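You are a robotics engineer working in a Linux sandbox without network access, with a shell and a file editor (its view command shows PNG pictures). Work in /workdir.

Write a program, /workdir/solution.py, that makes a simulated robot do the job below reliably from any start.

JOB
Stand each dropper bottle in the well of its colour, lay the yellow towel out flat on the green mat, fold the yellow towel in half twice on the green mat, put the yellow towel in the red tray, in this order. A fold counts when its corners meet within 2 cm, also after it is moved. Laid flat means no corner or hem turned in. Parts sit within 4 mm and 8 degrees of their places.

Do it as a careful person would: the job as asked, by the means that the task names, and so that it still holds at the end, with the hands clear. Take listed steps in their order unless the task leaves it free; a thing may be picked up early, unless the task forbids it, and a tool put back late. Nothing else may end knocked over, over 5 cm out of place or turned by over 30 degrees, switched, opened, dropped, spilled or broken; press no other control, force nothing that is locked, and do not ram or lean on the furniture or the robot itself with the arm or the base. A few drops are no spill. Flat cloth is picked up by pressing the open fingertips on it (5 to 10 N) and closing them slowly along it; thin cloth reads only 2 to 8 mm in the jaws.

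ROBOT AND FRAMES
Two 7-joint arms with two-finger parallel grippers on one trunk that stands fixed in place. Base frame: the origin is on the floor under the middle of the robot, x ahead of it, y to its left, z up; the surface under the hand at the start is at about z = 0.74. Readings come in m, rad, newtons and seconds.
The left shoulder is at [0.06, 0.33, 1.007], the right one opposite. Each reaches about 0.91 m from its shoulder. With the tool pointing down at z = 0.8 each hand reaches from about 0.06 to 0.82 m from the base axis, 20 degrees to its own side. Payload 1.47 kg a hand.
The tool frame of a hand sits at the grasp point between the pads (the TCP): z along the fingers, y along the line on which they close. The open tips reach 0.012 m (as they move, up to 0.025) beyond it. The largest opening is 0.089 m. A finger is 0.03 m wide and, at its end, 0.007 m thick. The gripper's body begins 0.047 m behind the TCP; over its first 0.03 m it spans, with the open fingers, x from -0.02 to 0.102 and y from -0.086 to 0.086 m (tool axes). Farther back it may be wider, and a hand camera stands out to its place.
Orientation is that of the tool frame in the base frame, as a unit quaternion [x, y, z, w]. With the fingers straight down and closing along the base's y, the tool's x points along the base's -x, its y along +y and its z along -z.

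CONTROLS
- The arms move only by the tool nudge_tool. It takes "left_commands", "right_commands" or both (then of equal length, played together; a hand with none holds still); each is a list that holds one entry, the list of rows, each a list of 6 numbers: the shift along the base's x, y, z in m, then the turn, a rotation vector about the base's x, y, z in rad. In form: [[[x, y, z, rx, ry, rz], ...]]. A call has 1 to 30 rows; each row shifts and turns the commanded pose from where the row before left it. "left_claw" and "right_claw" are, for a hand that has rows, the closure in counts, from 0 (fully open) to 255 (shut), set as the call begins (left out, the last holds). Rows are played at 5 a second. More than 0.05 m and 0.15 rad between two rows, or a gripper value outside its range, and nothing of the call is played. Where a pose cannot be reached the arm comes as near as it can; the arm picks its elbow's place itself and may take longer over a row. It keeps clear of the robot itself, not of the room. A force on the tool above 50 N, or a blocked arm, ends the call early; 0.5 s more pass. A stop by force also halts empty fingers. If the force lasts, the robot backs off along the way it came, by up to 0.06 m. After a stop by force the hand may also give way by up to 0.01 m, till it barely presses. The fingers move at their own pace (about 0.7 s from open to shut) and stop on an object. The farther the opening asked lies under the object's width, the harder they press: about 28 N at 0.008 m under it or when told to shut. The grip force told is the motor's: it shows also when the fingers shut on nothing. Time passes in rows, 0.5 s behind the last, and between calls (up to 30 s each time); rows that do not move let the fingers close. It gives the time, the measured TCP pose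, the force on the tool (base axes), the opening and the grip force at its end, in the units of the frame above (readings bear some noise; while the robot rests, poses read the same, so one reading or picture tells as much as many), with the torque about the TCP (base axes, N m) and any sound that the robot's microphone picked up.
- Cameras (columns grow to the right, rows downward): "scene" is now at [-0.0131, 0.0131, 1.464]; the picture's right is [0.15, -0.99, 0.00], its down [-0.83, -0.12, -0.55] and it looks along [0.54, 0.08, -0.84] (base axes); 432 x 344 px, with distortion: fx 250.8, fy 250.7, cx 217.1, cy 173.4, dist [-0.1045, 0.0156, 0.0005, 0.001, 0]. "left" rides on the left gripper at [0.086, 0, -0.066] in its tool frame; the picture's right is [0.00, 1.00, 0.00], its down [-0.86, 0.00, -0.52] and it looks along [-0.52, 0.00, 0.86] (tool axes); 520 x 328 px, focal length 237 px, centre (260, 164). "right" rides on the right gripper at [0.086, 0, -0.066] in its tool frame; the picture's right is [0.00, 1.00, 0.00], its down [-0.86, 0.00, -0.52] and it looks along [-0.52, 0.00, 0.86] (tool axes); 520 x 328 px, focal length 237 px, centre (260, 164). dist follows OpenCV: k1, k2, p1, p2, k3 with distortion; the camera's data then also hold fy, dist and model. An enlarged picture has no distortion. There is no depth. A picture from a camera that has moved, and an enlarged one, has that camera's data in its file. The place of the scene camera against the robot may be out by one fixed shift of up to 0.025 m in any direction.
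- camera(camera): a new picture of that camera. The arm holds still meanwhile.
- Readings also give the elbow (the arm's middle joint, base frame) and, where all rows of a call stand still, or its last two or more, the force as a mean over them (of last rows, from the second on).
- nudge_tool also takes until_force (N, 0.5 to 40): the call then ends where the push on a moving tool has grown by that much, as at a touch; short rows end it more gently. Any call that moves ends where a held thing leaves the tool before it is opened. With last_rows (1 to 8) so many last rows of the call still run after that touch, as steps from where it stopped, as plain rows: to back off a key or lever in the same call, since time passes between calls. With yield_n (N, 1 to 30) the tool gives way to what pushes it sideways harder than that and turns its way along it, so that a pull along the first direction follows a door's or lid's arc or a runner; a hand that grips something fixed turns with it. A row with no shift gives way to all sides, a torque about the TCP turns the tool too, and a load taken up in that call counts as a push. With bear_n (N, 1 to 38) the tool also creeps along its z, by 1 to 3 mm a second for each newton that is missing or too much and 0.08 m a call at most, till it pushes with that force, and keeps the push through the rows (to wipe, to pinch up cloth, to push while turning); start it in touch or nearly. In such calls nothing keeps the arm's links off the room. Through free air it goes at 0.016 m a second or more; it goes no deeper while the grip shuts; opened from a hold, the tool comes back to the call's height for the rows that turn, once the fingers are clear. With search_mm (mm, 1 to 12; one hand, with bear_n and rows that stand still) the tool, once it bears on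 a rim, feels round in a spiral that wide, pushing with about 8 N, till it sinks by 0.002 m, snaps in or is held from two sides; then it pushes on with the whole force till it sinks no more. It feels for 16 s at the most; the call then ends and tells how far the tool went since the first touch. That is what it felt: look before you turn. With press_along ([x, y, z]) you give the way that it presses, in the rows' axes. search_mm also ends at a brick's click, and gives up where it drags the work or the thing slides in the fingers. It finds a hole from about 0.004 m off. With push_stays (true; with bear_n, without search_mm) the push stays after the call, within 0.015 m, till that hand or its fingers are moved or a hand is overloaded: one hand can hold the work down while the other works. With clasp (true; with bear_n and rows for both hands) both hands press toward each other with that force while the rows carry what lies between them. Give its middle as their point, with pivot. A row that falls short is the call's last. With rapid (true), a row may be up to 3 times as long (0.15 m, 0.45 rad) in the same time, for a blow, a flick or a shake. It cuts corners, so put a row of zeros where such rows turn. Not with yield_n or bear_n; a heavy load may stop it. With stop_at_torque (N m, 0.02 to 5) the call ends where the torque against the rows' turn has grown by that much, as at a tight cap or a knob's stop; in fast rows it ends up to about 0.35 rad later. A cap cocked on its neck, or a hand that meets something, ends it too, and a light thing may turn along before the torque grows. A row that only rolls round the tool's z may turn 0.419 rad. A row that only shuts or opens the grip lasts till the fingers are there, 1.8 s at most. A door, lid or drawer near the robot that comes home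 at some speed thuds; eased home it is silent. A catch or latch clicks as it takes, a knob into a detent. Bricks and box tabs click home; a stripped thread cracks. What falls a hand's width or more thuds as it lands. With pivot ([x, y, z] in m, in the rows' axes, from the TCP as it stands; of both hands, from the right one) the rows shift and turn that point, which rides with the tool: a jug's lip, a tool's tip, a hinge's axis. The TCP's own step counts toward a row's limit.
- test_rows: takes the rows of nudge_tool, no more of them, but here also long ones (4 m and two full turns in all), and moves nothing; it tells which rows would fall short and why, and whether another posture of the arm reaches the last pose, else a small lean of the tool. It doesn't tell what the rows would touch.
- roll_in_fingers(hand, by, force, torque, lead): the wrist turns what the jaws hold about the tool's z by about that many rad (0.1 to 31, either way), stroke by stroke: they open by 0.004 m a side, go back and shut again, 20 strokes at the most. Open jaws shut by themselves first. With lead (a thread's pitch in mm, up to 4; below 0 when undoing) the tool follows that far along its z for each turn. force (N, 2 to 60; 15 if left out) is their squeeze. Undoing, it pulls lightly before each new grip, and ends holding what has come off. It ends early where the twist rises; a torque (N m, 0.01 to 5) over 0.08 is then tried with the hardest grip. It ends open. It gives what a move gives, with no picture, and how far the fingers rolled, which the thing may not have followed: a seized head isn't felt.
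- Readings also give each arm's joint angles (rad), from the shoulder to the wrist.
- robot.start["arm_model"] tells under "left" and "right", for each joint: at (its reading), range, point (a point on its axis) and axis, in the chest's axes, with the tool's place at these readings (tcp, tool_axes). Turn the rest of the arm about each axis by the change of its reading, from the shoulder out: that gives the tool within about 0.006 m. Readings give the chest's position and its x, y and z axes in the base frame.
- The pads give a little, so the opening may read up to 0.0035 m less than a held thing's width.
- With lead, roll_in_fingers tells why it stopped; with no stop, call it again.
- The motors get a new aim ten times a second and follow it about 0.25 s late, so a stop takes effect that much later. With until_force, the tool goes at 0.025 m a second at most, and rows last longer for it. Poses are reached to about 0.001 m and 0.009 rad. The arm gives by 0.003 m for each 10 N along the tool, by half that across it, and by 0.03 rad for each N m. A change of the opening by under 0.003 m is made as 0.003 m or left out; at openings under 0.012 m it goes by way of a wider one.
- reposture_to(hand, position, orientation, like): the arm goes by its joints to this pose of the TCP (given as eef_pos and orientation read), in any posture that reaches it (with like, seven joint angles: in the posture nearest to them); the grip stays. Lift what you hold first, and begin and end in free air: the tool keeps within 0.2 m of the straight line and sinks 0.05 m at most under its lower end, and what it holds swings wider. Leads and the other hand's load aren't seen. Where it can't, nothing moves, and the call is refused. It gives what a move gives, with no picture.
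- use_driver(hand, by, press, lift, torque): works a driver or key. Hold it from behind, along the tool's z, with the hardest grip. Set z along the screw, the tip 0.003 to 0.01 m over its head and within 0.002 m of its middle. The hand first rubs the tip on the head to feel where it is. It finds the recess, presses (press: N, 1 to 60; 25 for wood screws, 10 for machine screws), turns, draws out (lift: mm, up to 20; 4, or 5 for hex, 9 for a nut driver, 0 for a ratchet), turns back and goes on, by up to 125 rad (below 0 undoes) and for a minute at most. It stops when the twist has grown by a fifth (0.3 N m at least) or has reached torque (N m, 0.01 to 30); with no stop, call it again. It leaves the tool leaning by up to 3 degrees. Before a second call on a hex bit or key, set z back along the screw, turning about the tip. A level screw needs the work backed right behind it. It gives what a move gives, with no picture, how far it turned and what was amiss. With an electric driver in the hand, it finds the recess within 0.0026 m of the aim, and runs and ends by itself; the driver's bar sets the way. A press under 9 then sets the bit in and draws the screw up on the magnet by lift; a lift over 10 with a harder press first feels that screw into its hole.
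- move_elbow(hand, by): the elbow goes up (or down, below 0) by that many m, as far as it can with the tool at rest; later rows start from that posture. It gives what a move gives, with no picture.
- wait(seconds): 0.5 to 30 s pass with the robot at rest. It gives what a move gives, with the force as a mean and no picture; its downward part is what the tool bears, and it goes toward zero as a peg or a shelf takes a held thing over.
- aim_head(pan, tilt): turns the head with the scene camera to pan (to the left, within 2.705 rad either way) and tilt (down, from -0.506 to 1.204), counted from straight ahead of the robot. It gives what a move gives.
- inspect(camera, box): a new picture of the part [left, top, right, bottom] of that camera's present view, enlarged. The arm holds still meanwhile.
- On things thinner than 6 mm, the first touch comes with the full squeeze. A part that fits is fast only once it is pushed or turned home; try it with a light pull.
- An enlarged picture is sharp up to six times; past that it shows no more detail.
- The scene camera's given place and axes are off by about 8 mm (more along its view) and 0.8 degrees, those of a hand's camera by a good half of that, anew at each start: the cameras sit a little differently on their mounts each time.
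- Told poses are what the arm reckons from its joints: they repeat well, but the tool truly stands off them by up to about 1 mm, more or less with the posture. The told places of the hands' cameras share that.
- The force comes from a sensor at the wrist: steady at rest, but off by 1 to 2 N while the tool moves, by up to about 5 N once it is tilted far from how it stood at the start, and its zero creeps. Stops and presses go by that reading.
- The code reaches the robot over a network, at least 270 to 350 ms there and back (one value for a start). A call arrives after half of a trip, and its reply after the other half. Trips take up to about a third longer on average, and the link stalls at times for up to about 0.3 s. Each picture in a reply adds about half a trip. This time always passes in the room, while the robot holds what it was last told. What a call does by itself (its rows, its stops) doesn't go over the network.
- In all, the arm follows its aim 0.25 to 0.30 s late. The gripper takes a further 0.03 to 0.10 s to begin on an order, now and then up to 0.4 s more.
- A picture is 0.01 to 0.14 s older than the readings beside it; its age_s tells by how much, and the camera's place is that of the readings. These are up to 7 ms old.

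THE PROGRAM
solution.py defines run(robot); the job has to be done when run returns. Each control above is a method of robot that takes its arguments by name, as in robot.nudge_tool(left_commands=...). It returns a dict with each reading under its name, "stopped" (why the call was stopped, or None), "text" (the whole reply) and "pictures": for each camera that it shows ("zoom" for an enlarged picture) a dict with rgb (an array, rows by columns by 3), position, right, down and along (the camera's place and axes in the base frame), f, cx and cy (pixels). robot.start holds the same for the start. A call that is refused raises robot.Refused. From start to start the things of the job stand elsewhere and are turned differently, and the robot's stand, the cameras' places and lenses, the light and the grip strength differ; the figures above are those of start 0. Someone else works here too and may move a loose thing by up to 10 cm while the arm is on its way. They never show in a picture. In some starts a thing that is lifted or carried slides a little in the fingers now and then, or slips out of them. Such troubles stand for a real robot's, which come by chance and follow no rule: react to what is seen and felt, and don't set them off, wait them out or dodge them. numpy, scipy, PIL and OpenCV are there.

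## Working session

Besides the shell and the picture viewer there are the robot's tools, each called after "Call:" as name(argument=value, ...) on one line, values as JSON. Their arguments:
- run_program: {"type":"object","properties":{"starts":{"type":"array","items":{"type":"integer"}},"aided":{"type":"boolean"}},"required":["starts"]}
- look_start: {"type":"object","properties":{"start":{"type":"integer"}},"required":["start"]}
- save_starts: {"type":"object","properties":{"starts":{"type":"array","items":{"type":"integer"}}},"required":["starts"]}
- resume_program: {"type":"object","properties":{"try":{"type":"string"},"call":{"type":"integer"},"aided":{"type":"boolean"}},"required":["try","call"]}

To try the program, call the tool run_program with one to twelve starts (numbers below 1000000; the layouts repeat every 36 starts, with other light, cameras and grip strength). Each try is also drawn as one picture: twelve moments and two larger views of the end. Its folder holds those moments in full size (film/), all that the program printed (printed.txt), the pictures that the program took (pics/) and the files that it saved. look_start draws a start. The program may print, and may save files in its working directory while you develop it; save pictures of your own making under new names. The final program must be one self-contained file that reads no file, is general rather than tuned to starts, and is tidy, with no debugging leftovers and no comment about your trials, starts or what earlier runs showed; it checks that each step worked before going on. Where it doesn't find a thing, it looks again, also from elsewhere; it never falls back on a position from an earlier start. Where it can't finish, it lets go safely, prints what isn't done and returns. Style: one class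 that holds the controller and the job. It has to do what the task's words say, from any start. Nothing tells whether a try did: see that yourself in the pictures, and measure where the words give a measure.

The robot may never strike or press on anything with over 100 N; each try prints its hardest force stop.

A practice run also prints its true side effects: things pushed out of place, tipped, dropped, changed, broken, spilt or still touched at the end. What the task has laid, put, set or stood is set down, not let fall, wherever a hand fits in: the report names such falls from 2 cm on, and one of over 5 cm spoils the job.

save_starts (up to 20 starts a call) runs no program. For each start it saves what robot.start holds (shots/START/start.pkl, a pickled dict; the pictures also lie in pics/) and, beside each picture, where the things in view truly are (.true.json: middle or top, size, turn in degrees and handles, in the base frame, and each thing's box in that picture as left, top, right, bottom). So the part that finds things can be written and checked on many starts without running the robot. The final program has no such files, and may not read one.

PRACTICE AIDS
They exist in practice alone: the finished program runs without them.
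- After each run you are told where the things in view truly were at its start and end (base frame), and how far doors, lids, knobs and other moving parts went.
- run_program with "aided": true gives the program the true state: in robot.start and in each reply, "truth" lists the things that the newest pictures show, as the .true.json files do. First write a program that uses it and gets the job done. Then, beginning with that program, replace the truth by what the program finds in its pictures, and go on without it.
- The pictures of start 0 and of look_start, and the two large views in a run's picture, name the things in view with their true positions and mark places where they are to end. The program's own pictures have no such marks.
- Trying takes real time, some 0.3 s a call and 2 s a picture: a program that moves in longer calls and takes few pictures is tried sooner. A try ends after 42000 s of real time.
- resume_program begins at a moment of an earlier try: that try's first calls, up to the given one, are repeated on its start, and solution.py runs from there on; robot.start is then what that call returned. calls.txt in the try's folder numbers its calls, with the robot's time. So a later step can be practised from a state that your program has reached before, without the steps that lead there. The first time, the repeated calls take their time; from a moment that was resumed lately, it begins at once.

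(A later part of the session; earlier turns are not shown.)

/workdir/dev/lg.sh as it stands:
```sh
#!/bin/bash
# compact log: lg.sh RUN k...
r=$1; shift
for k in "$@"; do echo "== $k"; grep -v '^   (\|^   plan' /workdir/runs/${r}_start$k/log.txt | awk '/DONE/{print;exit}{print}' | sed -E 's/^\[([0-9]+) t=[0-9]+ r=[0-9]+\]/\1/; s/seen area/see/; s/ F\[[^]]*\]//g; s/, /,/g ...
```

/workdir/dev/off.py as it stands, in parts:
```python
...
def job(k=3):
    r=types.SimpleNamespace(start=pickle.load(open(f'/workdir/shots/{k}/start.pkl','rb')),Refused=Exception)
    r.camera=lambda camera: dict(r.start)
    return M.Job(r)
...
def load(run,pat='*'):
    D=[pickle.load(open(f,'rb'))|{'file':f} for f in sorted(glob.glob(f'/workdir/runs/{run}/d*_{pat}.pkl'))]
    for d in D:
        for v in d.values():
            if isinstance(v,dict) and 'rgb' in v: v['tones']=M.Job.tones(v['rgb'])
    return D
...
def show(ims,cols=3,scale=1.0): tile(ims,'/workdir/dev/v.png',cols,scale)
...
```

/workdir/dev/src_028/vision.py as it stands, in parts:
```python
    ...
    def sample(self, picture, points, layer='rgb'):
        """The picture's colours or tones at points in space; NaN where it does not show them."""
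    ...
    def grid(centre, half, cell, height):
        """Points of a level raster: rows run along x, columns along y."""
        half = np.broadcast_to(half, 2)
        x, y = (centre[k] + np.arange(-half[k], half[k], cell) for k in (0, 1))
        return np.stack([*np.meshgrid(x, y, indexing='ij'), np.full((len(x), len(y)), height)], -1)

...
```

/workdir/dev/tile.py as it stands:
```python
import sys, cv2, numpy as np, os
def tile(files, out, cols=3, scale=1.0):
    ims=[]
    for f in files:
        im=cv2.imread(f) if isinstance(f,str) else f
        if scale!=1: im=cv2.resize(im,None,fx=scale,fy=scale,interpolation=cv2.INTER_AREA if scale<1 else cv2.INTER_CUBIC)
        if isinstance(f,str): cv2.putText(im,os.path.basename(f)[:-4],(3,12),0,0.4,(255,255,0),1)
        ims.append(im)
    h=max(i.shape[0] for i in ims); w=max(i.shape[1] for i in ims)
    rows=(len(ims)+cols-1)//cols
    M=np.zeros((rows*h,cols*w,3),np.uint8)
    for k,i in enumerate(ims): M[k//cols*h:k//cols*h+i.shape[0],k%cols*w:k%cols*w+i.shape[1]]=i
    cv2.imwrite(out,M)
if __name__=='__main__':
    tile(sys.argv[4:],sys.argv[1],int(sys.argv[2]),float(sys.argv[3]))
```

```bash
cd /workdir; cat dev/off.py dev/tv.py dev/tw.py dev/tb.py dev/fake.py dev/tl.py; ls runs; ls runs/028_start21 | head -80 | tr '\n' ' '
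```

```text
"offline helpers"
import sys,pickle,types,numpy as np,cv2,glob,json,os
sys.path.insert(0,'/workdir/dev')
from tile import tile
def module():
    parts=[p for p in ('head','core','vision','survey','bottles','towel','fold','tail') if os.path.exists(f'/workdir/src/{p}.py')]
    m=types.ModuleType('sol'); exec(compile(''.join(open(f'/workdir/src/{p}.py').read() for p in parts),'sol','exec'),m.__dict__); return m
M=module()
def job(k=3):
    r=types.SimpleNamespace(start=pickle.load(open(f'/workdir/shots/{k}/start.pkl','rb')),Refused=Exception)
    r.camera=lambda camera: dict(r.start)
    return M.Job(r)
def things(k):
    T={}
    for cam in ('scene','left','right'):
        for t in json.load(open(f'/workdir/shots/{k}/pics/000_{cam}.true.json'))['things']: T.setdefault(t['name'],{}).update(t)
    return T
def load(run,pat='*'):
    D=[pickle.load(open(f,'rb'))|{'file':f} for f in sorted(glob.glob(f'/workdir/runs/{run}/d*_{pat}.pkl'))]
    for d in D:
        for v in d.values():
            if isinstance(v,dict) and 'rgb' in v: v['tones']=M.Job.tones(v['rgb'])
    return D
def bgr(p): return np.ascontiguousarray(p['rgb'][...,::-1])
def show(ims,cols=3,scale=1.0): tile(ims,'/workdir/dev/v.png',cols,scale)
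def draw(j,t,corners=None,c=None,half=0.22,marks=(),text=''):
    c=j.mat if c is None else c
    pts=j.grid(c,half,0.001,j.mat_z+0.002); im=np.nan_to_num(j.sample(t['picture'],pts))[::-1,::-1,::-1].astype(np.uint8).copy(); n=im.shape[0]
    P=lambda p: (int(round(n-1-(p[1]-pts[0,0,1])*1000)),int(round(n-1-(p[0]-pts[0,0,0])*1000)))
    for p in t['outline'][::6]: cv2.circle(im,P(p),0,(255,0,255),-1)
    for x in j.tips(t):
        cv2.line(im,P(x['place']-0.004*j.towards(x['inward'])),P(x['place']-0.012*j.towards(x['inward'])),(255,255,255),1); cv2.putText(im,'%d'%min(9,x['rating']*10),P(x['place']-0.022*j.towards(x['inward'])+[-.004,.004]),0,0.4,(255,255,255),1)
    for i,p in enumerate(corners if corners is not None else []): cv2.circle(im,P(p),3,(0,0,255),1); cv2.putText(im,'abcd'[i],P(np.array(p[:2])+[0,-.005]),0,0.4,(0,0,255),1)
    for p in marks: cv2.circle(im,P(p),9,(255,128,0),1)
    cv2.putText(im,text,(3,14),0,0.45,(255,255,255),1)
    return im
def pics(run,cam='*'):
    out={}
    for f in sorted(glob.glob(f'/workdir/runs/{run}/pics/*_{cam}.png')):
        p=json.load(open(f[:-3]+'json')); p['rgb']=cv2.imread(f)[...,::-1].copy(); told=np.eye(4)
        told[:3,:3]=M.Rotation.from_matrix(np.column_stack([p[k] for k in ('right','down','along')])).as_matrix(); told[:3,3]=p['position']
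        n,c=os.path.basename(f)[:-4].split('_')[:2]; out[int(n),c]=dict(p,told=told,camera=c,tones=M.Job.tones(p['rgb']))
    return out
NAMES='white black brown pink purple blue teal green yellow orange red'.split()
np.set_printoptions(precision=4,suppress=True,linewidth=170)
"towel views of runs: python3 tv.py run k k k"
from off import *
def views(run):
    D=load(run); out=[]; j=job(int(run.split('start')[1])%36)
    for i,d in enumerate(D):
        if 'towel' not in d: continue
        j.mat,j.mat_size,j.mat_yaw,j.mat_z,j.wall_y=d['geo']; j.mount=d['mount']; t=d['towel']; T=d['truth'].get('yellow towel',{})
        marks=next((e['marks'] for e in D[i+1:i+3] if 'marks' in e),[])
        c=j.mat if np.abs(t['middle']-j.mat).max()<0.08 else t['middle']
        out.append(draw(j,t,T.get('own_corners'),c,0.21,marks,f"{run[4:]} #{len(out)} n{d['n']} {T.get('lies_open')} A{t['area']:.3f}"))
    return out
if __name__=='__main__':
    R=[views(f'{sys.argv[1]}_start{k}') for k in sys.argv[2:]]; n=max(map(len,R))
    if len(R)==1: show(R[0],min(n,4),0.9)
    else: show([im for r in R for im in r+[r[0]*0]*(n-len(r))],n,min(1,1800/420/n))
"near-flat views: python3 tw.py run k k .."
from off import *
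ims=[]
for k in sys.argv[2:]:
    D=load(f'{sys.argv[1]}_start{k}'); j=job(int(k)%36)
    for i,d in enumerate(D):
        if 'towel' not in d or d['towel']['area']<0.083: continue
        j.mat,j.mat_size,j.mat_yaw,j.mat_z,j.wall_y=d['geo']; j.mount=d['mount']; t=d['towel']; T=d['truth'].get('yellow towel',{})
        C=np.array(T['own_corners']); c=t['middle']; h=0.175
        pts=j.grid(c,h,0.001,j.mat_z+0.002); im=np.nan_to_num(j.sample(t['picture'],pts))[::-1,::-1,::-1].astype(np.uint8)[:350,:350].copy(); n=350
        P=lambda p: (int(round(n-1-(p[1]-pts[0,0,1])*1000)),int(round(n-1-(p[0]-pts[0,0,0])*1000)))
        for q,p in enumerate(C): cv2.circle(im,P(p),2,(0,0,255),1); cv2.putText(im,'abcd'[q]+str(round((p[2]-.742)*1000)),P(c+(p[:2]-c)*0.85+[0,0.01]),0,0.4,(255,0,0),1)
        cv2.putText(im,f"{k} n{d['n']} {T['lies_open']} {'OPEN' if j.is_open(t) else ''}",(3,12),0,0.45,(255,255,255),1); ims.append(im)
show(ims,6,0.95)
from cal import *
import time
for k in (5,18,23):
    j,D=cal(k); T=D[-1]['truth']; j.wall_y=j.mat[1]+.475
    S=[d['pic'] for d in D if 'stand' in d['file']]; B=[d['pic'] for d in D if 'bottles' in d['file']]
    t=time.time(); ok=j.find_stand(S[:2]); print(k,ok,j.stand,j.stand_yaw,T['bottle stand']['centre'],round(time.time()-t,1))
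    t=time.time(); F=j.spot_bottles(S[:1]+B[:2],j.mat+[0.05,0.28],[0.3,0.2]); print(round(time.time()-t,1))
    N={n.split()[0]:np.array(v['centre']) for n,v in T.items() if 'dropper' in n}
    names='white black brown pink purple blue teal green yellow orange red'.split()
    for f,fit,c in F[:14]:
        n=min(N,key=lambda n:np.linalg.norm(N[n][:2]-f[:2])); d=j.mismatch(c); o=np.argsort(d)
        print(f'  {n:7s} err {(f[:2]-N[n][:2])*1000} fit {fit:.2f} -> {names[o[0]]} {d[o[0]]:.2f} {names[o[1]]} {d[o[1]]:.2f}')
    m=j.match_bottles(F,list(range(11))); print({names[w]:round(1000*np.linalg.norm(f[:2]-N[names[w]][:2]),1) for w,f in m.items()})
    for p in (D[-1]['pic'],D[-1]['zoom']):
        f=np.array([*N['red' if k!=23 else 'pink'][:2],j.table_z]); feet=j.grid(f,0.004,0.0002,j.table_z).reshape(-1,3)
        fit=j.edge_fit(p,feet,M.UP,M.BOTTLE_OUTLINE); c=j.bottle_fit(p,feet)[0]; print('   close',fit.max().round(2),(feet[fit.argmax()]-f)[:2]*1000,c.max().round(2),(feet[c.argmax()]-f)[:2]*1000)
from off import *
import time
def fake(mx,my,k=3):
    j=job(k); j.mat=np.array([mx,my]); j.mat_size=np.array([.36,.36]); j.mat_yaw=0.; j.wall_y=my+0.475; j.state=dict(j.state)
    j.boxes={}
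    for h,p,sw in (('left',[0.33,0.3,1.08],0.7),('right',[0.33,-0.4,1.08],0.0)):
        put(j,h,j.frame(p),sw)
    return j
def put(j,h,pose,sw):
    seed=np.array([-1.4*np.sign(sw),-0.6,1.4*np.sign(sw),1.9,0,1.3,0])
    q,m=j.inverse(h,seed[None],pose[None],sw,rounds=30); setq(j,h,q[0])
def setq(j,h,q):
    T=j.forward(h,q[None])[2][0]
    j.state[h+'_joint angles']=list(q); j.state[h+'_eef_pos']=list(T[:3,3]); j.state[h+'_orientation']=list(M.Rotation.from_matrix(T[:3,:3]).as_quat())
from tc import *
import time
j,S,T,Z=setup('027_start21')
P=pics('027_start21','left'); print(sorted(n for n,c in P))
j.racked=[0,1,2]
zn=sorted(int(os.path.basename(f).split("_")[0]) for f in glob.glob("/workdir/runs/027_start21/pics/*zoom*.png")); G=[(a,b) for a,b in zip(zn,zn[1:]) if sum(a<n<b for n,c in P)>2]; print(G)
for lo,hi in G[1:4]:
    S=[p for (n,c),p in P.items() if lo<n<=hi]; t=time.time()
    a=j.spot_bottles(S,False); b=j.spot_bottles(S,True); print(len(S),time.time()-t)
    for f,ax,fit,col in a+b:
        m=j.mismatch(col); 
        if fit-m.min()>-0.02: print('  ',f+0.0385*ax,ax,round(fit,2),NAMES[m.argmin()],m.min().round(2))
    j.match_bottles(a+b,list(range(3,11))); print({NAMES[w]:f for w,f in j.fallen.items()},len(j.feet))
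003_start0
004_start0
004_start11
004_start3
004_start9
005_start0
005_start11
005_start18
005_start3
005_start9
006_start0
006_start11
006_start18
006_start3
007_start1
007_start18
007_start23
007_start5
007_start6
008_start11
008_start18
008_start23
008_start3
008_start5
008_start6
009_start6
010_start6
011_start6
012_start6
013_start6
014_start6
015_start6
016_start6
017_start6
018_start6
019_start6
020_start6
021_start6
022_start6
023_start6
024_start6
025_start6
026_start10
026_start12
026_start14
026_start16
026_start17
026_start18
026_start2
026_start23
026_start4
026_start5
026_start7
026_start8
027_start0
027_start1
027_start13
027_start14
027_start17
027_start18
027_start21
027_start24
027_start3
027_start4
027_start5
027_start9
028_start0
028_start1
028_start13
028_start17
028_start18
028_start21
028_start22
028_start24
028_start3
028_start30
028_start4
028_start5
calls.txt d001_zoom.pkl d002_zoom.pkl d003_zoom.pkl d004_zoom.pkl d005_zoom.pkl d006_zoom.pkl d007_zoom.pkl d008_zoom.pkl d009_zoom.pkl d010_zoom.pkl d011_zoom.pkl d012_zoom.pkl d013_zoom.pkl d014_zoom.pkl d015_zoom.pkl d016_zoom.pkl d017_zoom.pkl d018_zoom.pkl d019_zoom.pkl d020_zoom.pkl d021_zoom.pkl d022_zoom.pkl d023_zoom.pkl d024_zoom.pkl d025_zoom.pkl d026_zoom.pkl d027_zoom.pkl d028_zoom.pkl d029_zoom.pkl d030_zoom.pkl d031_zoom.pkl d032_zoom.pkl d033_zoom.pkl d034_zoom.pkl d035_zoom.pkl d036_zoom.pkl d037_zoom.pkl d038_zoom.pkl d039_zoom.pkl d040_zoom.pkl d041_zoom.pkl d042_zoom.pkl d043_zoom.pkl d044_zoom.pkl d045_zoom.pkl d046_zoom.pkl d047_zoom.pkl d048_zoom.pkl d049_zoom.pkl d050_zoom.pkl d051_zoom.pkl d052_zoom.pkl d053_zoom.pkl d054_zoom.pkl d055_zoom.pkl d056_zoom.pkl d057_zoom.pkl d058_zoom.pkl d059_zoom.pkl d060_zoom.pkl d061_zoom.pkl d062_zoom.pkl d063_zoom.pkl film film.png joints.txt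 log.txt pics printed.txt solution.py 
```

```bash
cd /workdir/dev; python3 tw.py 028 0 1 4 17 18 24 22 3
```

```text
(no output)
```

View /workdir/dev/v.png

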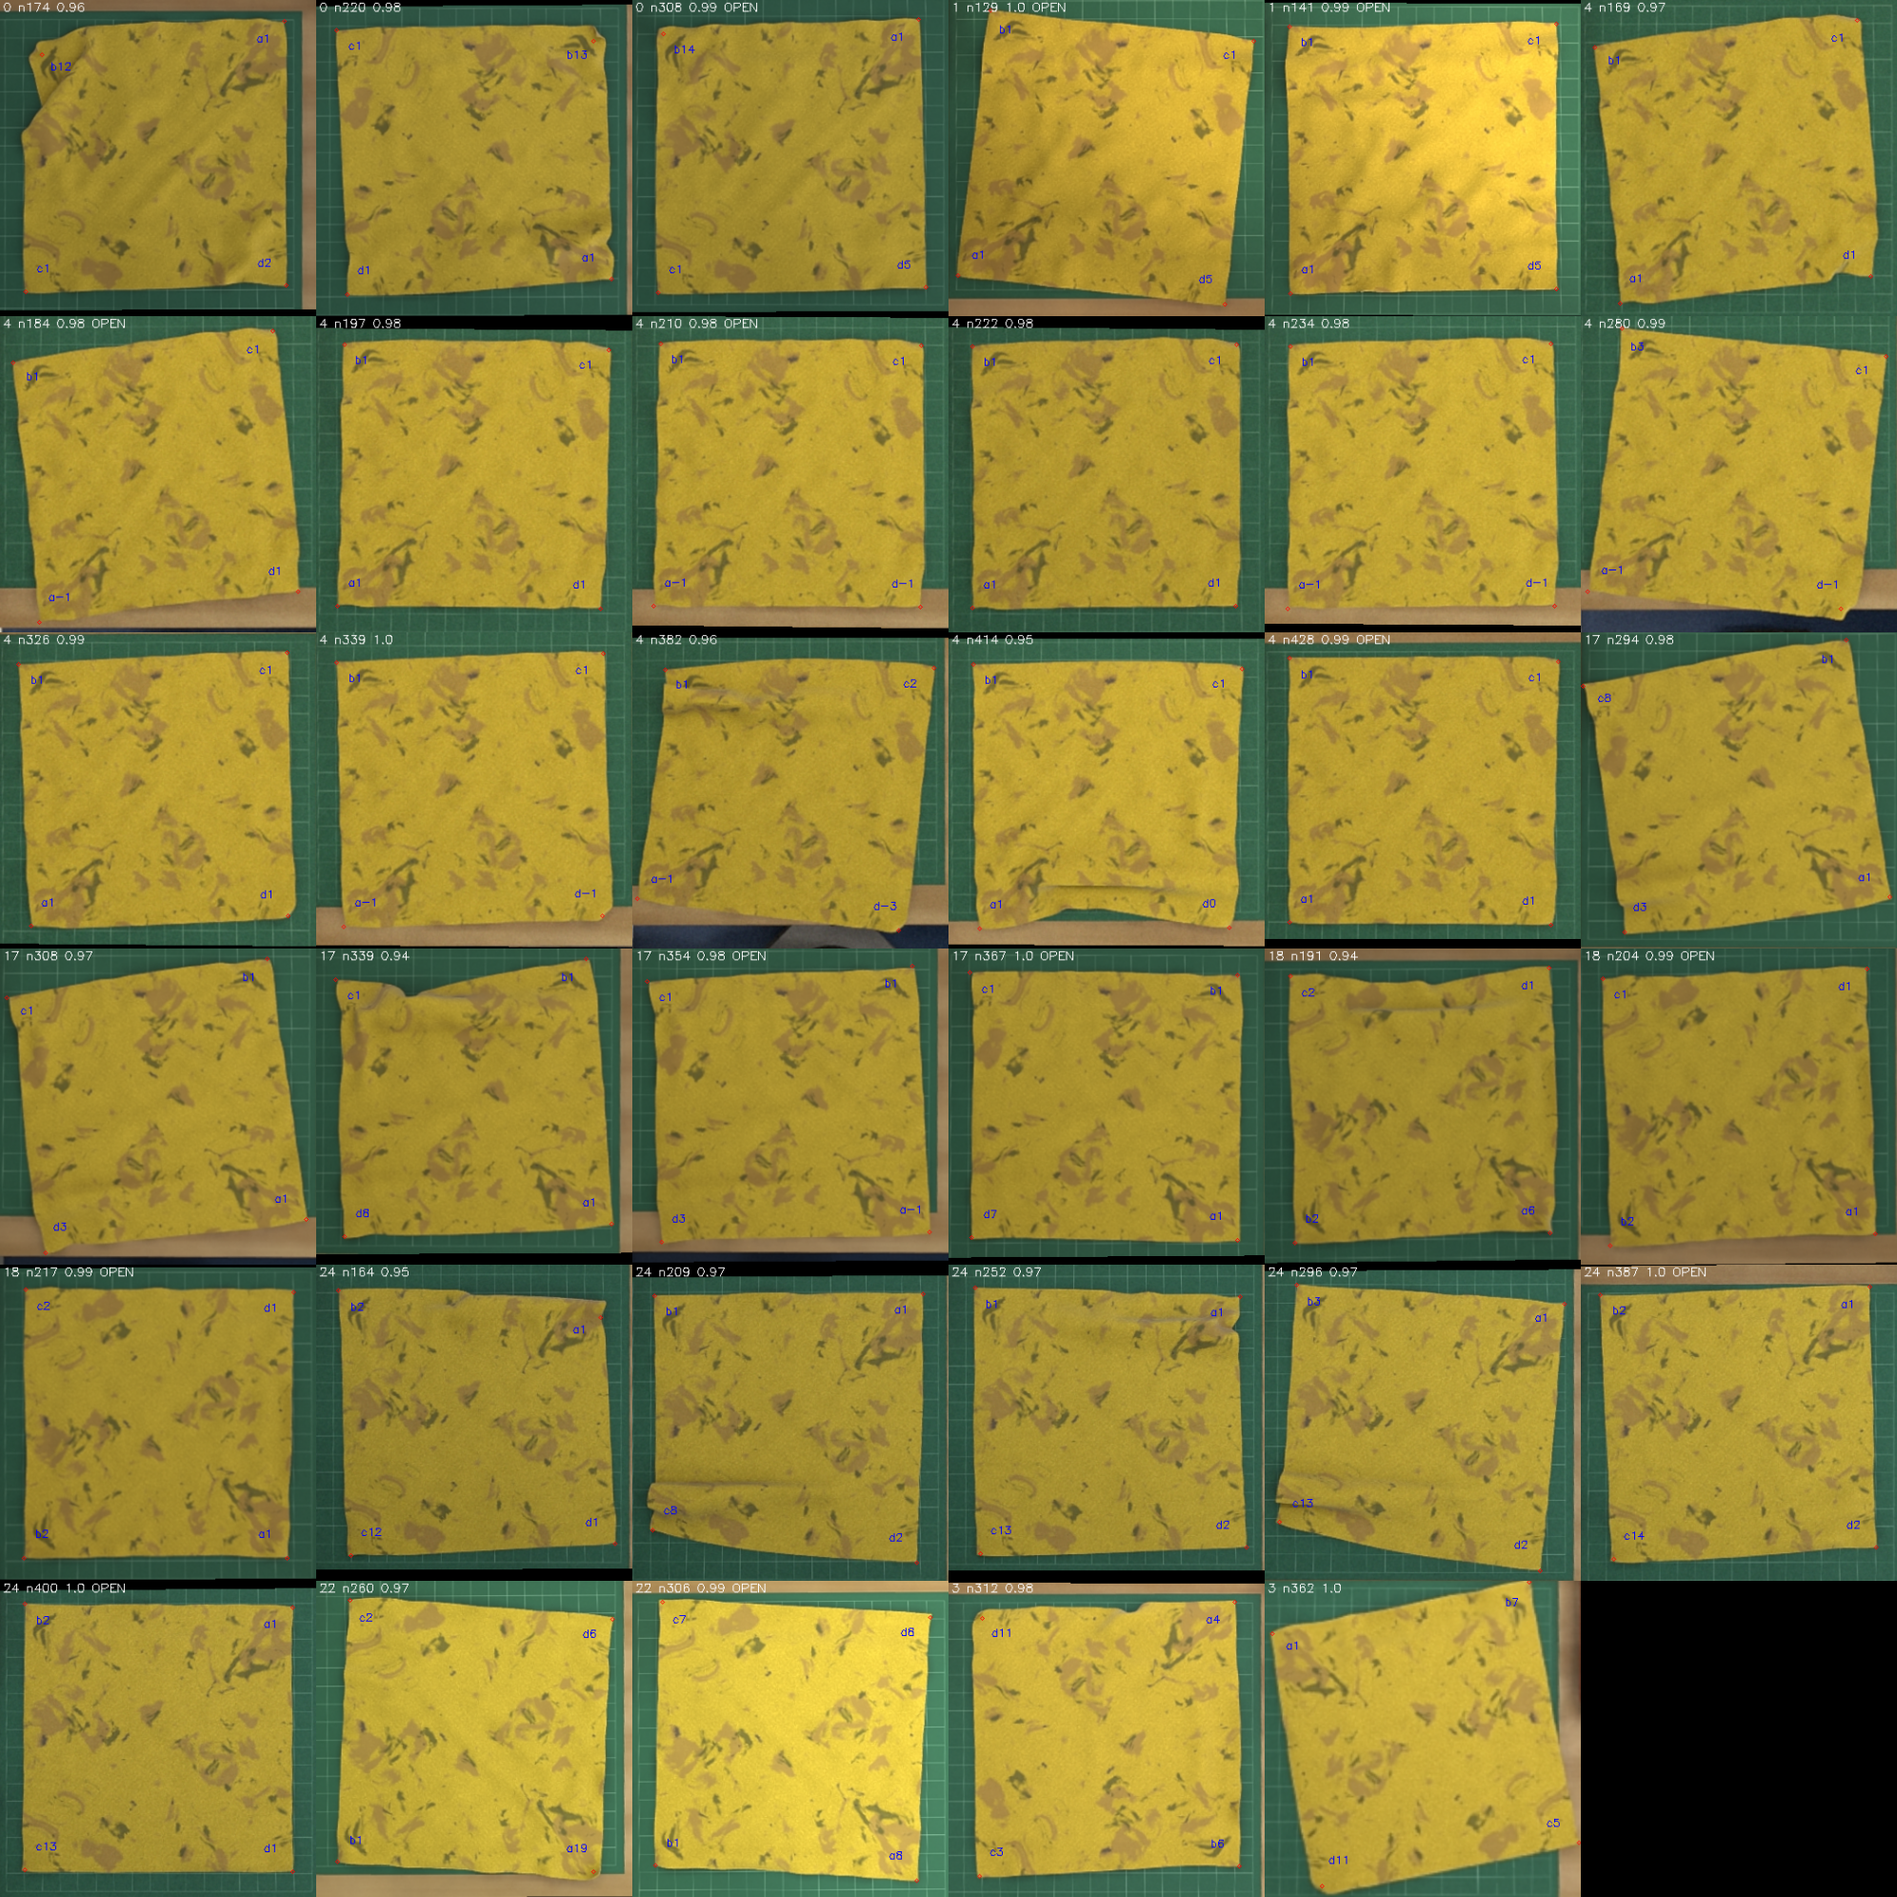

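```bash
cd /workdir/dev; cat x7.py | head -60; ls ../runs/024_start6 ../runs/025_start6; cat > tt.py <<'E'
"folded views: python3 tt.py run k k .."
from off import *
ims=[]
for k in sys.argv[2:]:
    D=load(f'{sys.argv[1]}_start{k}'); j=job(int(k)%36); seen=False
    for i,d in enumerate(D):
        if 'towel' not in d: continue
        T=d['truth'].get('yellow towel',{}); C=np.array(T['own_corners']); g=np.linalg.norm(C[:,None]-C,axis=2).max()
        if g>0.05: continue
        j.mat,j.mat_size,j.mat_yaw,j.mat_z,j.wall_y=d['geo']; j.mount=d['mount']; t=d['towel']
        c=t['middle']; h=0.115; n=460
        pts=j.grid(c,h,0.0005,j.mat_z+0.008); im=np.nan_to_num(j.sample(t['picture'],pts))[::-1,::-1,::-1].astype(np.uint8)[:n,:n].copy()
        P=lambda p: (int(round(n-1-(p[1]-pts[0,0,1])*2000)),int(round(n-1-(p[0]-pts[0,0,0])*2000)))
        for r,q in enumerate(np.argsort(-C[:,2])): cv2.circle(im,P(C[q]),2,[(0,0,255),(255,0,255),(255,255,0),(255,0,0)][r],-1)
        cv2.putText(im,f"{k} n{d['n']} gap {g*1000:.0f} z{np.round(np.sort(-C[:,2])*-1000-742).astype(int).tolist()}",(3,14),0,0.5,(255,255,255),1); ims.append(im)
        if sum(1 for x in ims)>40: break
    ims=ims
show(ims[:int(os.environ.get('N',16))],4,1)
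E
python3 tt.py 028 0 1 17 4 18 24; cd ..; for k in 0 1 4 17 18 24; do dev/lg.sh 028 $k | grep -A9 FOLD2 | head -11 | cut -c1-130; done
```

```text
import os
class X(Dbg):
    def close(s,p):
        if s.look_at('right',[*p,s.mat_z],0.25,(0,0.5,-0.5),(0.7,0.9,0.5)): s.keep('grip',pic=s.shoot('right',[80,0,440,227]))
    def shot(s,name):
        Dbg.watch(s,name); s.keep('grip',pic=s.shoot('right',[110,70,410,259]))
    def go(s):
        s.adopt(*GEO); s.boxes=[(np.array([*(s.mat+[0.05,0.19]),0.7]),np.array([*(s.mat+[0.19,0.36]),0.86]))]
        v=0
        for v in range(9):
            try: os.close(os.open(f'/tmp/variant_{TAG}_{v}',os.O_CREAT|os.O_EXCL)); break
            except OSError: pass
        s.log(f'variant {v} cwd {os.getcwd()} wall {time.time():.0f}')
        t=s.see_towel(s.mat-[0.05,0.05])
        tray=np.array([0.812,-0.208]); way=s.towards(np.radians(-84))
        hem,spine=s.crease_ends(t,0); out=s.unit(spine-hem)
        paths,costs=[],[]
        if v==0: grips=s.edge_grips(spine,out,(0,0.2,-0.2))
        else:
            grips=[]
            for flip in (1,-1):
                g=s.pinch_pose(spine-out*0.008,s.heading(out)+flip*np.pi/2,0,PINCH)
                g=s.moved(g,turn=np.array([-out[1],out[0],0])*0.14); grips.append((g,0))
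        for grip,cost in grips:
            held=grip[:2,3]+0.025*grip[:2,2]; turn=s.wrapped(s.heading(way)-s.heading(out))
            inset=(spine-held)@out
            path=[s.moved(grip,0.08*UP),s.moved(grip,0.025*UP),s.held_at('right',grip,held+0.01*out,0.045)]
            path+=[s.held_at('right',grip,tray+a*way,h,turn) for a,h in ((-0.15,0.055),(-0.05,0.06),(0.03,0.05),(0.075-inset,0.014))]
            paths.append(path); costs.append(cost)
        plan=s.plan({'right':(paths,costs)}); path=plan['right']['path']
        s.enter(plan,PINCH); s.move({'right':path[1:2]},speed=0.15)
        press=dict(bear_n=10,press_along=[0,0,-1])
        s.stay(['right'],12,**press); s.say(f"pressed T{s.state['right_ft_torque']}",['right'])
        if v==0: s.stay(['right'],3,opening=0,**press)
        else:
            s.work_finger('right',out,(0.035,0.027,0.019,0.012),10); s.stay(['right'],2,opening=0,**press)
        s.shot('shut')
        s.move({'right':path[2:3]},speed=0.1); s.shot('lifted')
        s.move({'right':path[3:5]},speed=0.15); s.shot('rim')
        s.move({'right':path[5:]},speed=0.1); s.shot('laid')
        s.stay(['right'],3,opening=0.035)
        s.leave({'right':[s.moved(s.pose('right'),0.08*UP)]})
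        s.close(tray); s.truth(); s.log(s.T['red tray']); s.log(f'wall {time.time():.0f}')
TAG='a'
../runs/024_start6:
calls.txt
d001_towel.pkl
d002_grip.pkl
d003_grip.pkl
d004_grip.pkl
d005_grip.pkl
d006_grip.pkl
film
film.png
log.txt
pics
printed.txt
solution.py

../runs/025_start6:
calls.txt
d001_towel.pkl
d002_grip.pkl
d003_grip.pkl
d004_grip.pkl
d005_grip.pkl
d006_grip.pkl
film
film.png
log.txt
pics
printed.txt
solution.py
330 FOLD2
339   p {'r': 0.0061}
347   ridge True calls 6 | l [0.549,0.075,0.801] w0.0042 | r [0.426,0.074,0.815] w0.0027
354   laid True
360 see 0.0235 at [0.082,-0.068] [138,153,151,152] s8.3 b1.86 QUART | open 0.27 gaps [6,17,19,21,24,25]
369 STOW
371 tray True [0.7,-0.244] [0.7,-0.244,0.744]
371   lean 0.00 way -57
387 see 0.0226 at [0.239,-0.326] [144,150,146,147] s3.5 b1.93 QUART STOWED | open 0.26 gaps [2,6,7,23,23,24]
387 DONE 5
165 FOLD2
174   p {'r': 0.006}
179   ridge True calls 3 | l [0.583,0.026,0.798] w0.0048 | r [0.456,0.025,0.816] w0.0028
186   laid True
192 see 0.0235 at [-0.062,-0.032] [146,152,151,149] s5.7 b1.96 QUART | open 0.26 gaps [7,8,8,12,12,12]
201 STOW
203 tray True [0.796,-0.305] [0.794,-0.308,0.744]
203   lean 0.54 way -61
219 see 0.0230 at [0.184,-0.328] [148,150,147,151] s2.8 b1.76 QUART STOWED | open 0.26 gaps [4,5,6,7,7,7]
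219 DONE 5
452 FOLD2
460   p {'r': 0.0035}
465   ridge True calls 3 | l [0.623,0.122,0.798] w0.0041 | r [0.5,0.124,0.814] w0.0032
472   laid True
478 see 0.0237 at [-0.087,-0.086] [136,155,150,149] s8.7 b2.42 QUART | open 0.26 gaps [8,9,9,10,14,15]
487 STOW
489 tray True [0.841,-0.21] [0.841,-0.21,0.744]
489   lean 0.54 way -76
505 see 0.0233 at [0.176,-0.332] [142,154,145,145] s11.0 b2.09 | open 0.27 gaps [9,12,15,17,26,30]
505 HALT
390 FOLD2
399   p {'r': 0.0044}
404   ridge True calls 3 | l [0.622,0.025,0.798] w0.0041 | r [0.495,0.024,0.814] w0.0041
411   laid True
418 see 0.0231 at [-0.089,-0.034] [143,150,150,151] s3.0 b1.91 QUART | open 0.26 gaps [3,5,8,17,18,20]
427 STOW
429 tray True [0.843,-0.308] [0.844,-0.307,0.744]
429   lean 0.54 way -90
445 see 0.0232 at [0.187,-0.33] [150,149,143,142] s8.8 b2.04 QUART STOWED | open 0.26 gaps [5,5,6,10,10,13]
445 HALT
240 FOLD2
248   p {'r': 0.004}
253   ridge True calls 3 | l [0.678,0.024,0.8] w0.0048 | r [0.545,0.019,0.813] w0.004
260   laid True
267 see 0.0233 at [-0.086,-0.031] [147,151,148,149] s3.2 b1.89 QUART | open 0.26 gaps [5,5,7,12,12,15]
277 STOW
279 tray True [0.896,-0.296] [0.896,-0.296,0.744]
279   lean 0.74 way -82
296 see 0.0236 at [0.188,-0.317] [148,147,145,143] s12.5 b2.01 | open 0.27 gaps [4,5,8,21,21,23]
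297 TRAIL False
422 FOLD2
431   p {'r': 0.0032}
436   ridge True calls 3 | l [0.578,0.124,0.801] w0.004 | r [0.454,0.124,0.815] w0.0032
443   laid True
450 see 0.0234 at [0.037,-0.09] [147,147,149,149] s8.7 b2.08 QUART | open 0.28 gaps [4,14,16,18,19,19]
459 STOW
461 tray True [0.773,-0.169] [0.772,-0.169,0.744]
461   lean 0.30 way -57
477 see 0.0226 at [0.265,-0.297] [146,150,146,146] s4.6 b2.05 QUART STOWED | open 0.26 gaps [3,4,7,21,22,23]
477 HALT
```

View /workdir/dev/v.png

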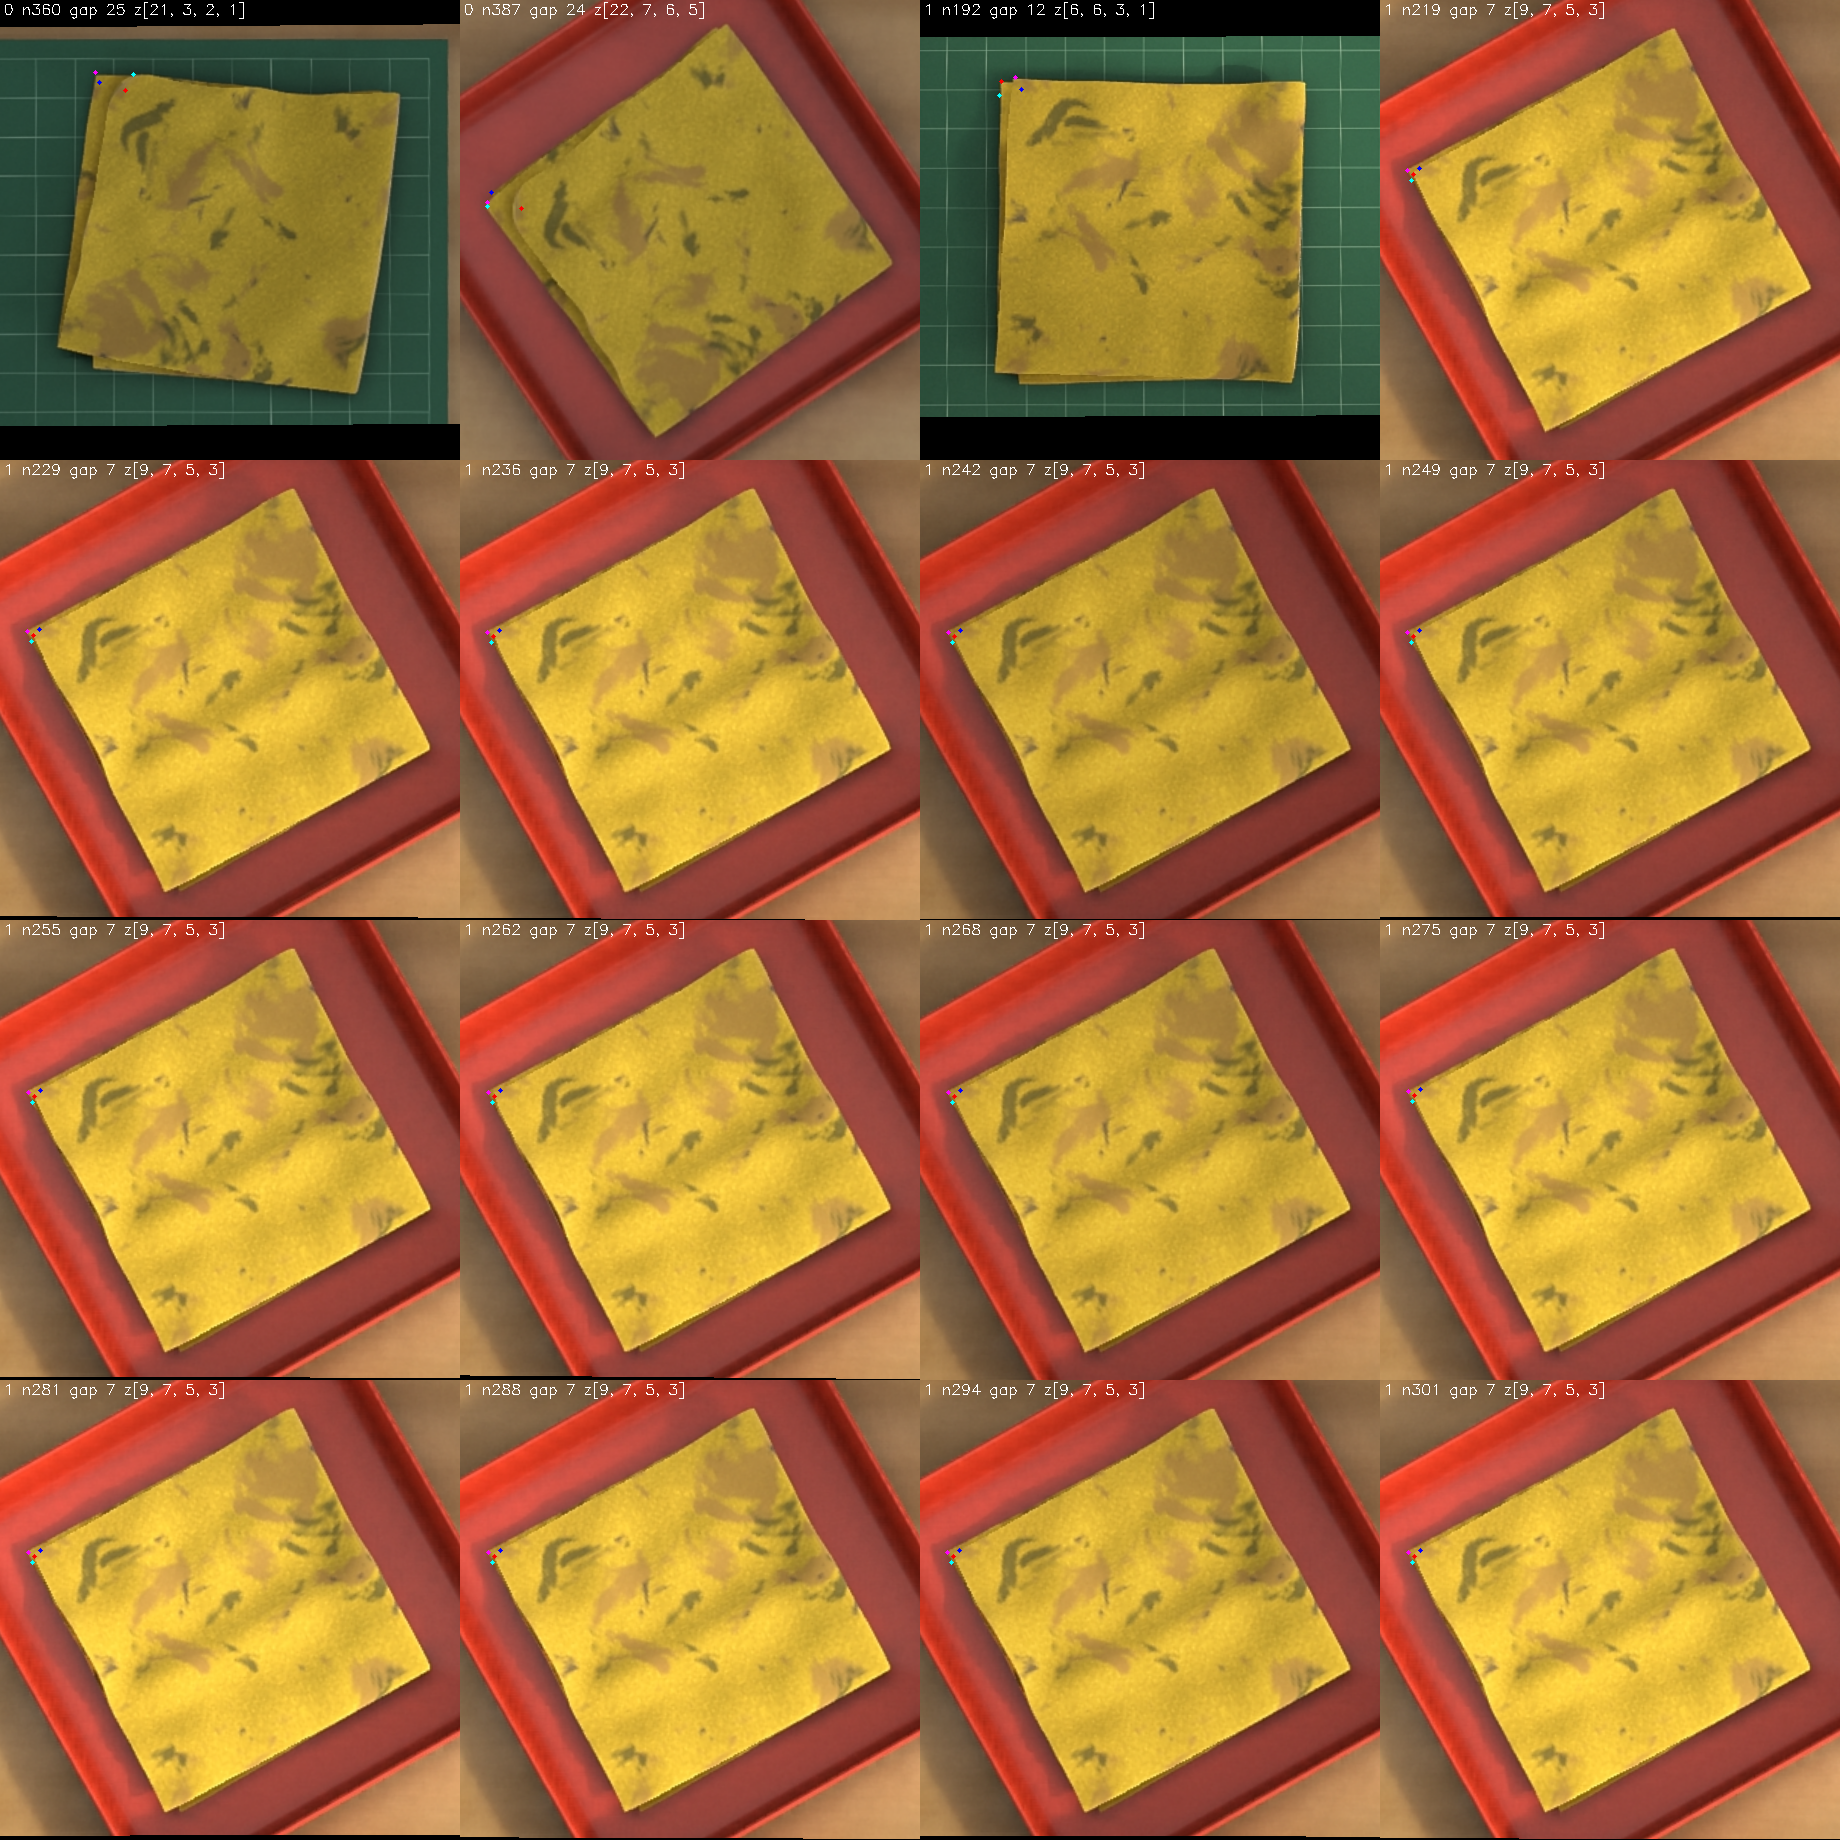

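```bash
cd /workdir/dev; sed -i 's/        if g>0.05: continue/        if g>0.05 or (seen is not False and np.abs(C-seen).max()<0.001): continue\n        seen=C/' tt.py; cat >> tt.py <<'E'
if os.environ.get('G'):
    G=[cv2.resize(bgr(d['pic']),(460,290)) for d in load(os.environ['G'],'grip')][:4]
    show(ims[:8]+[np.vstack([g,np.zeros((170,460,3),np.uint8)]) for g in G],4,1)
E
G=025_start6 python3 tt.py 028 17 4 18 24
```

```text
(no output)
```

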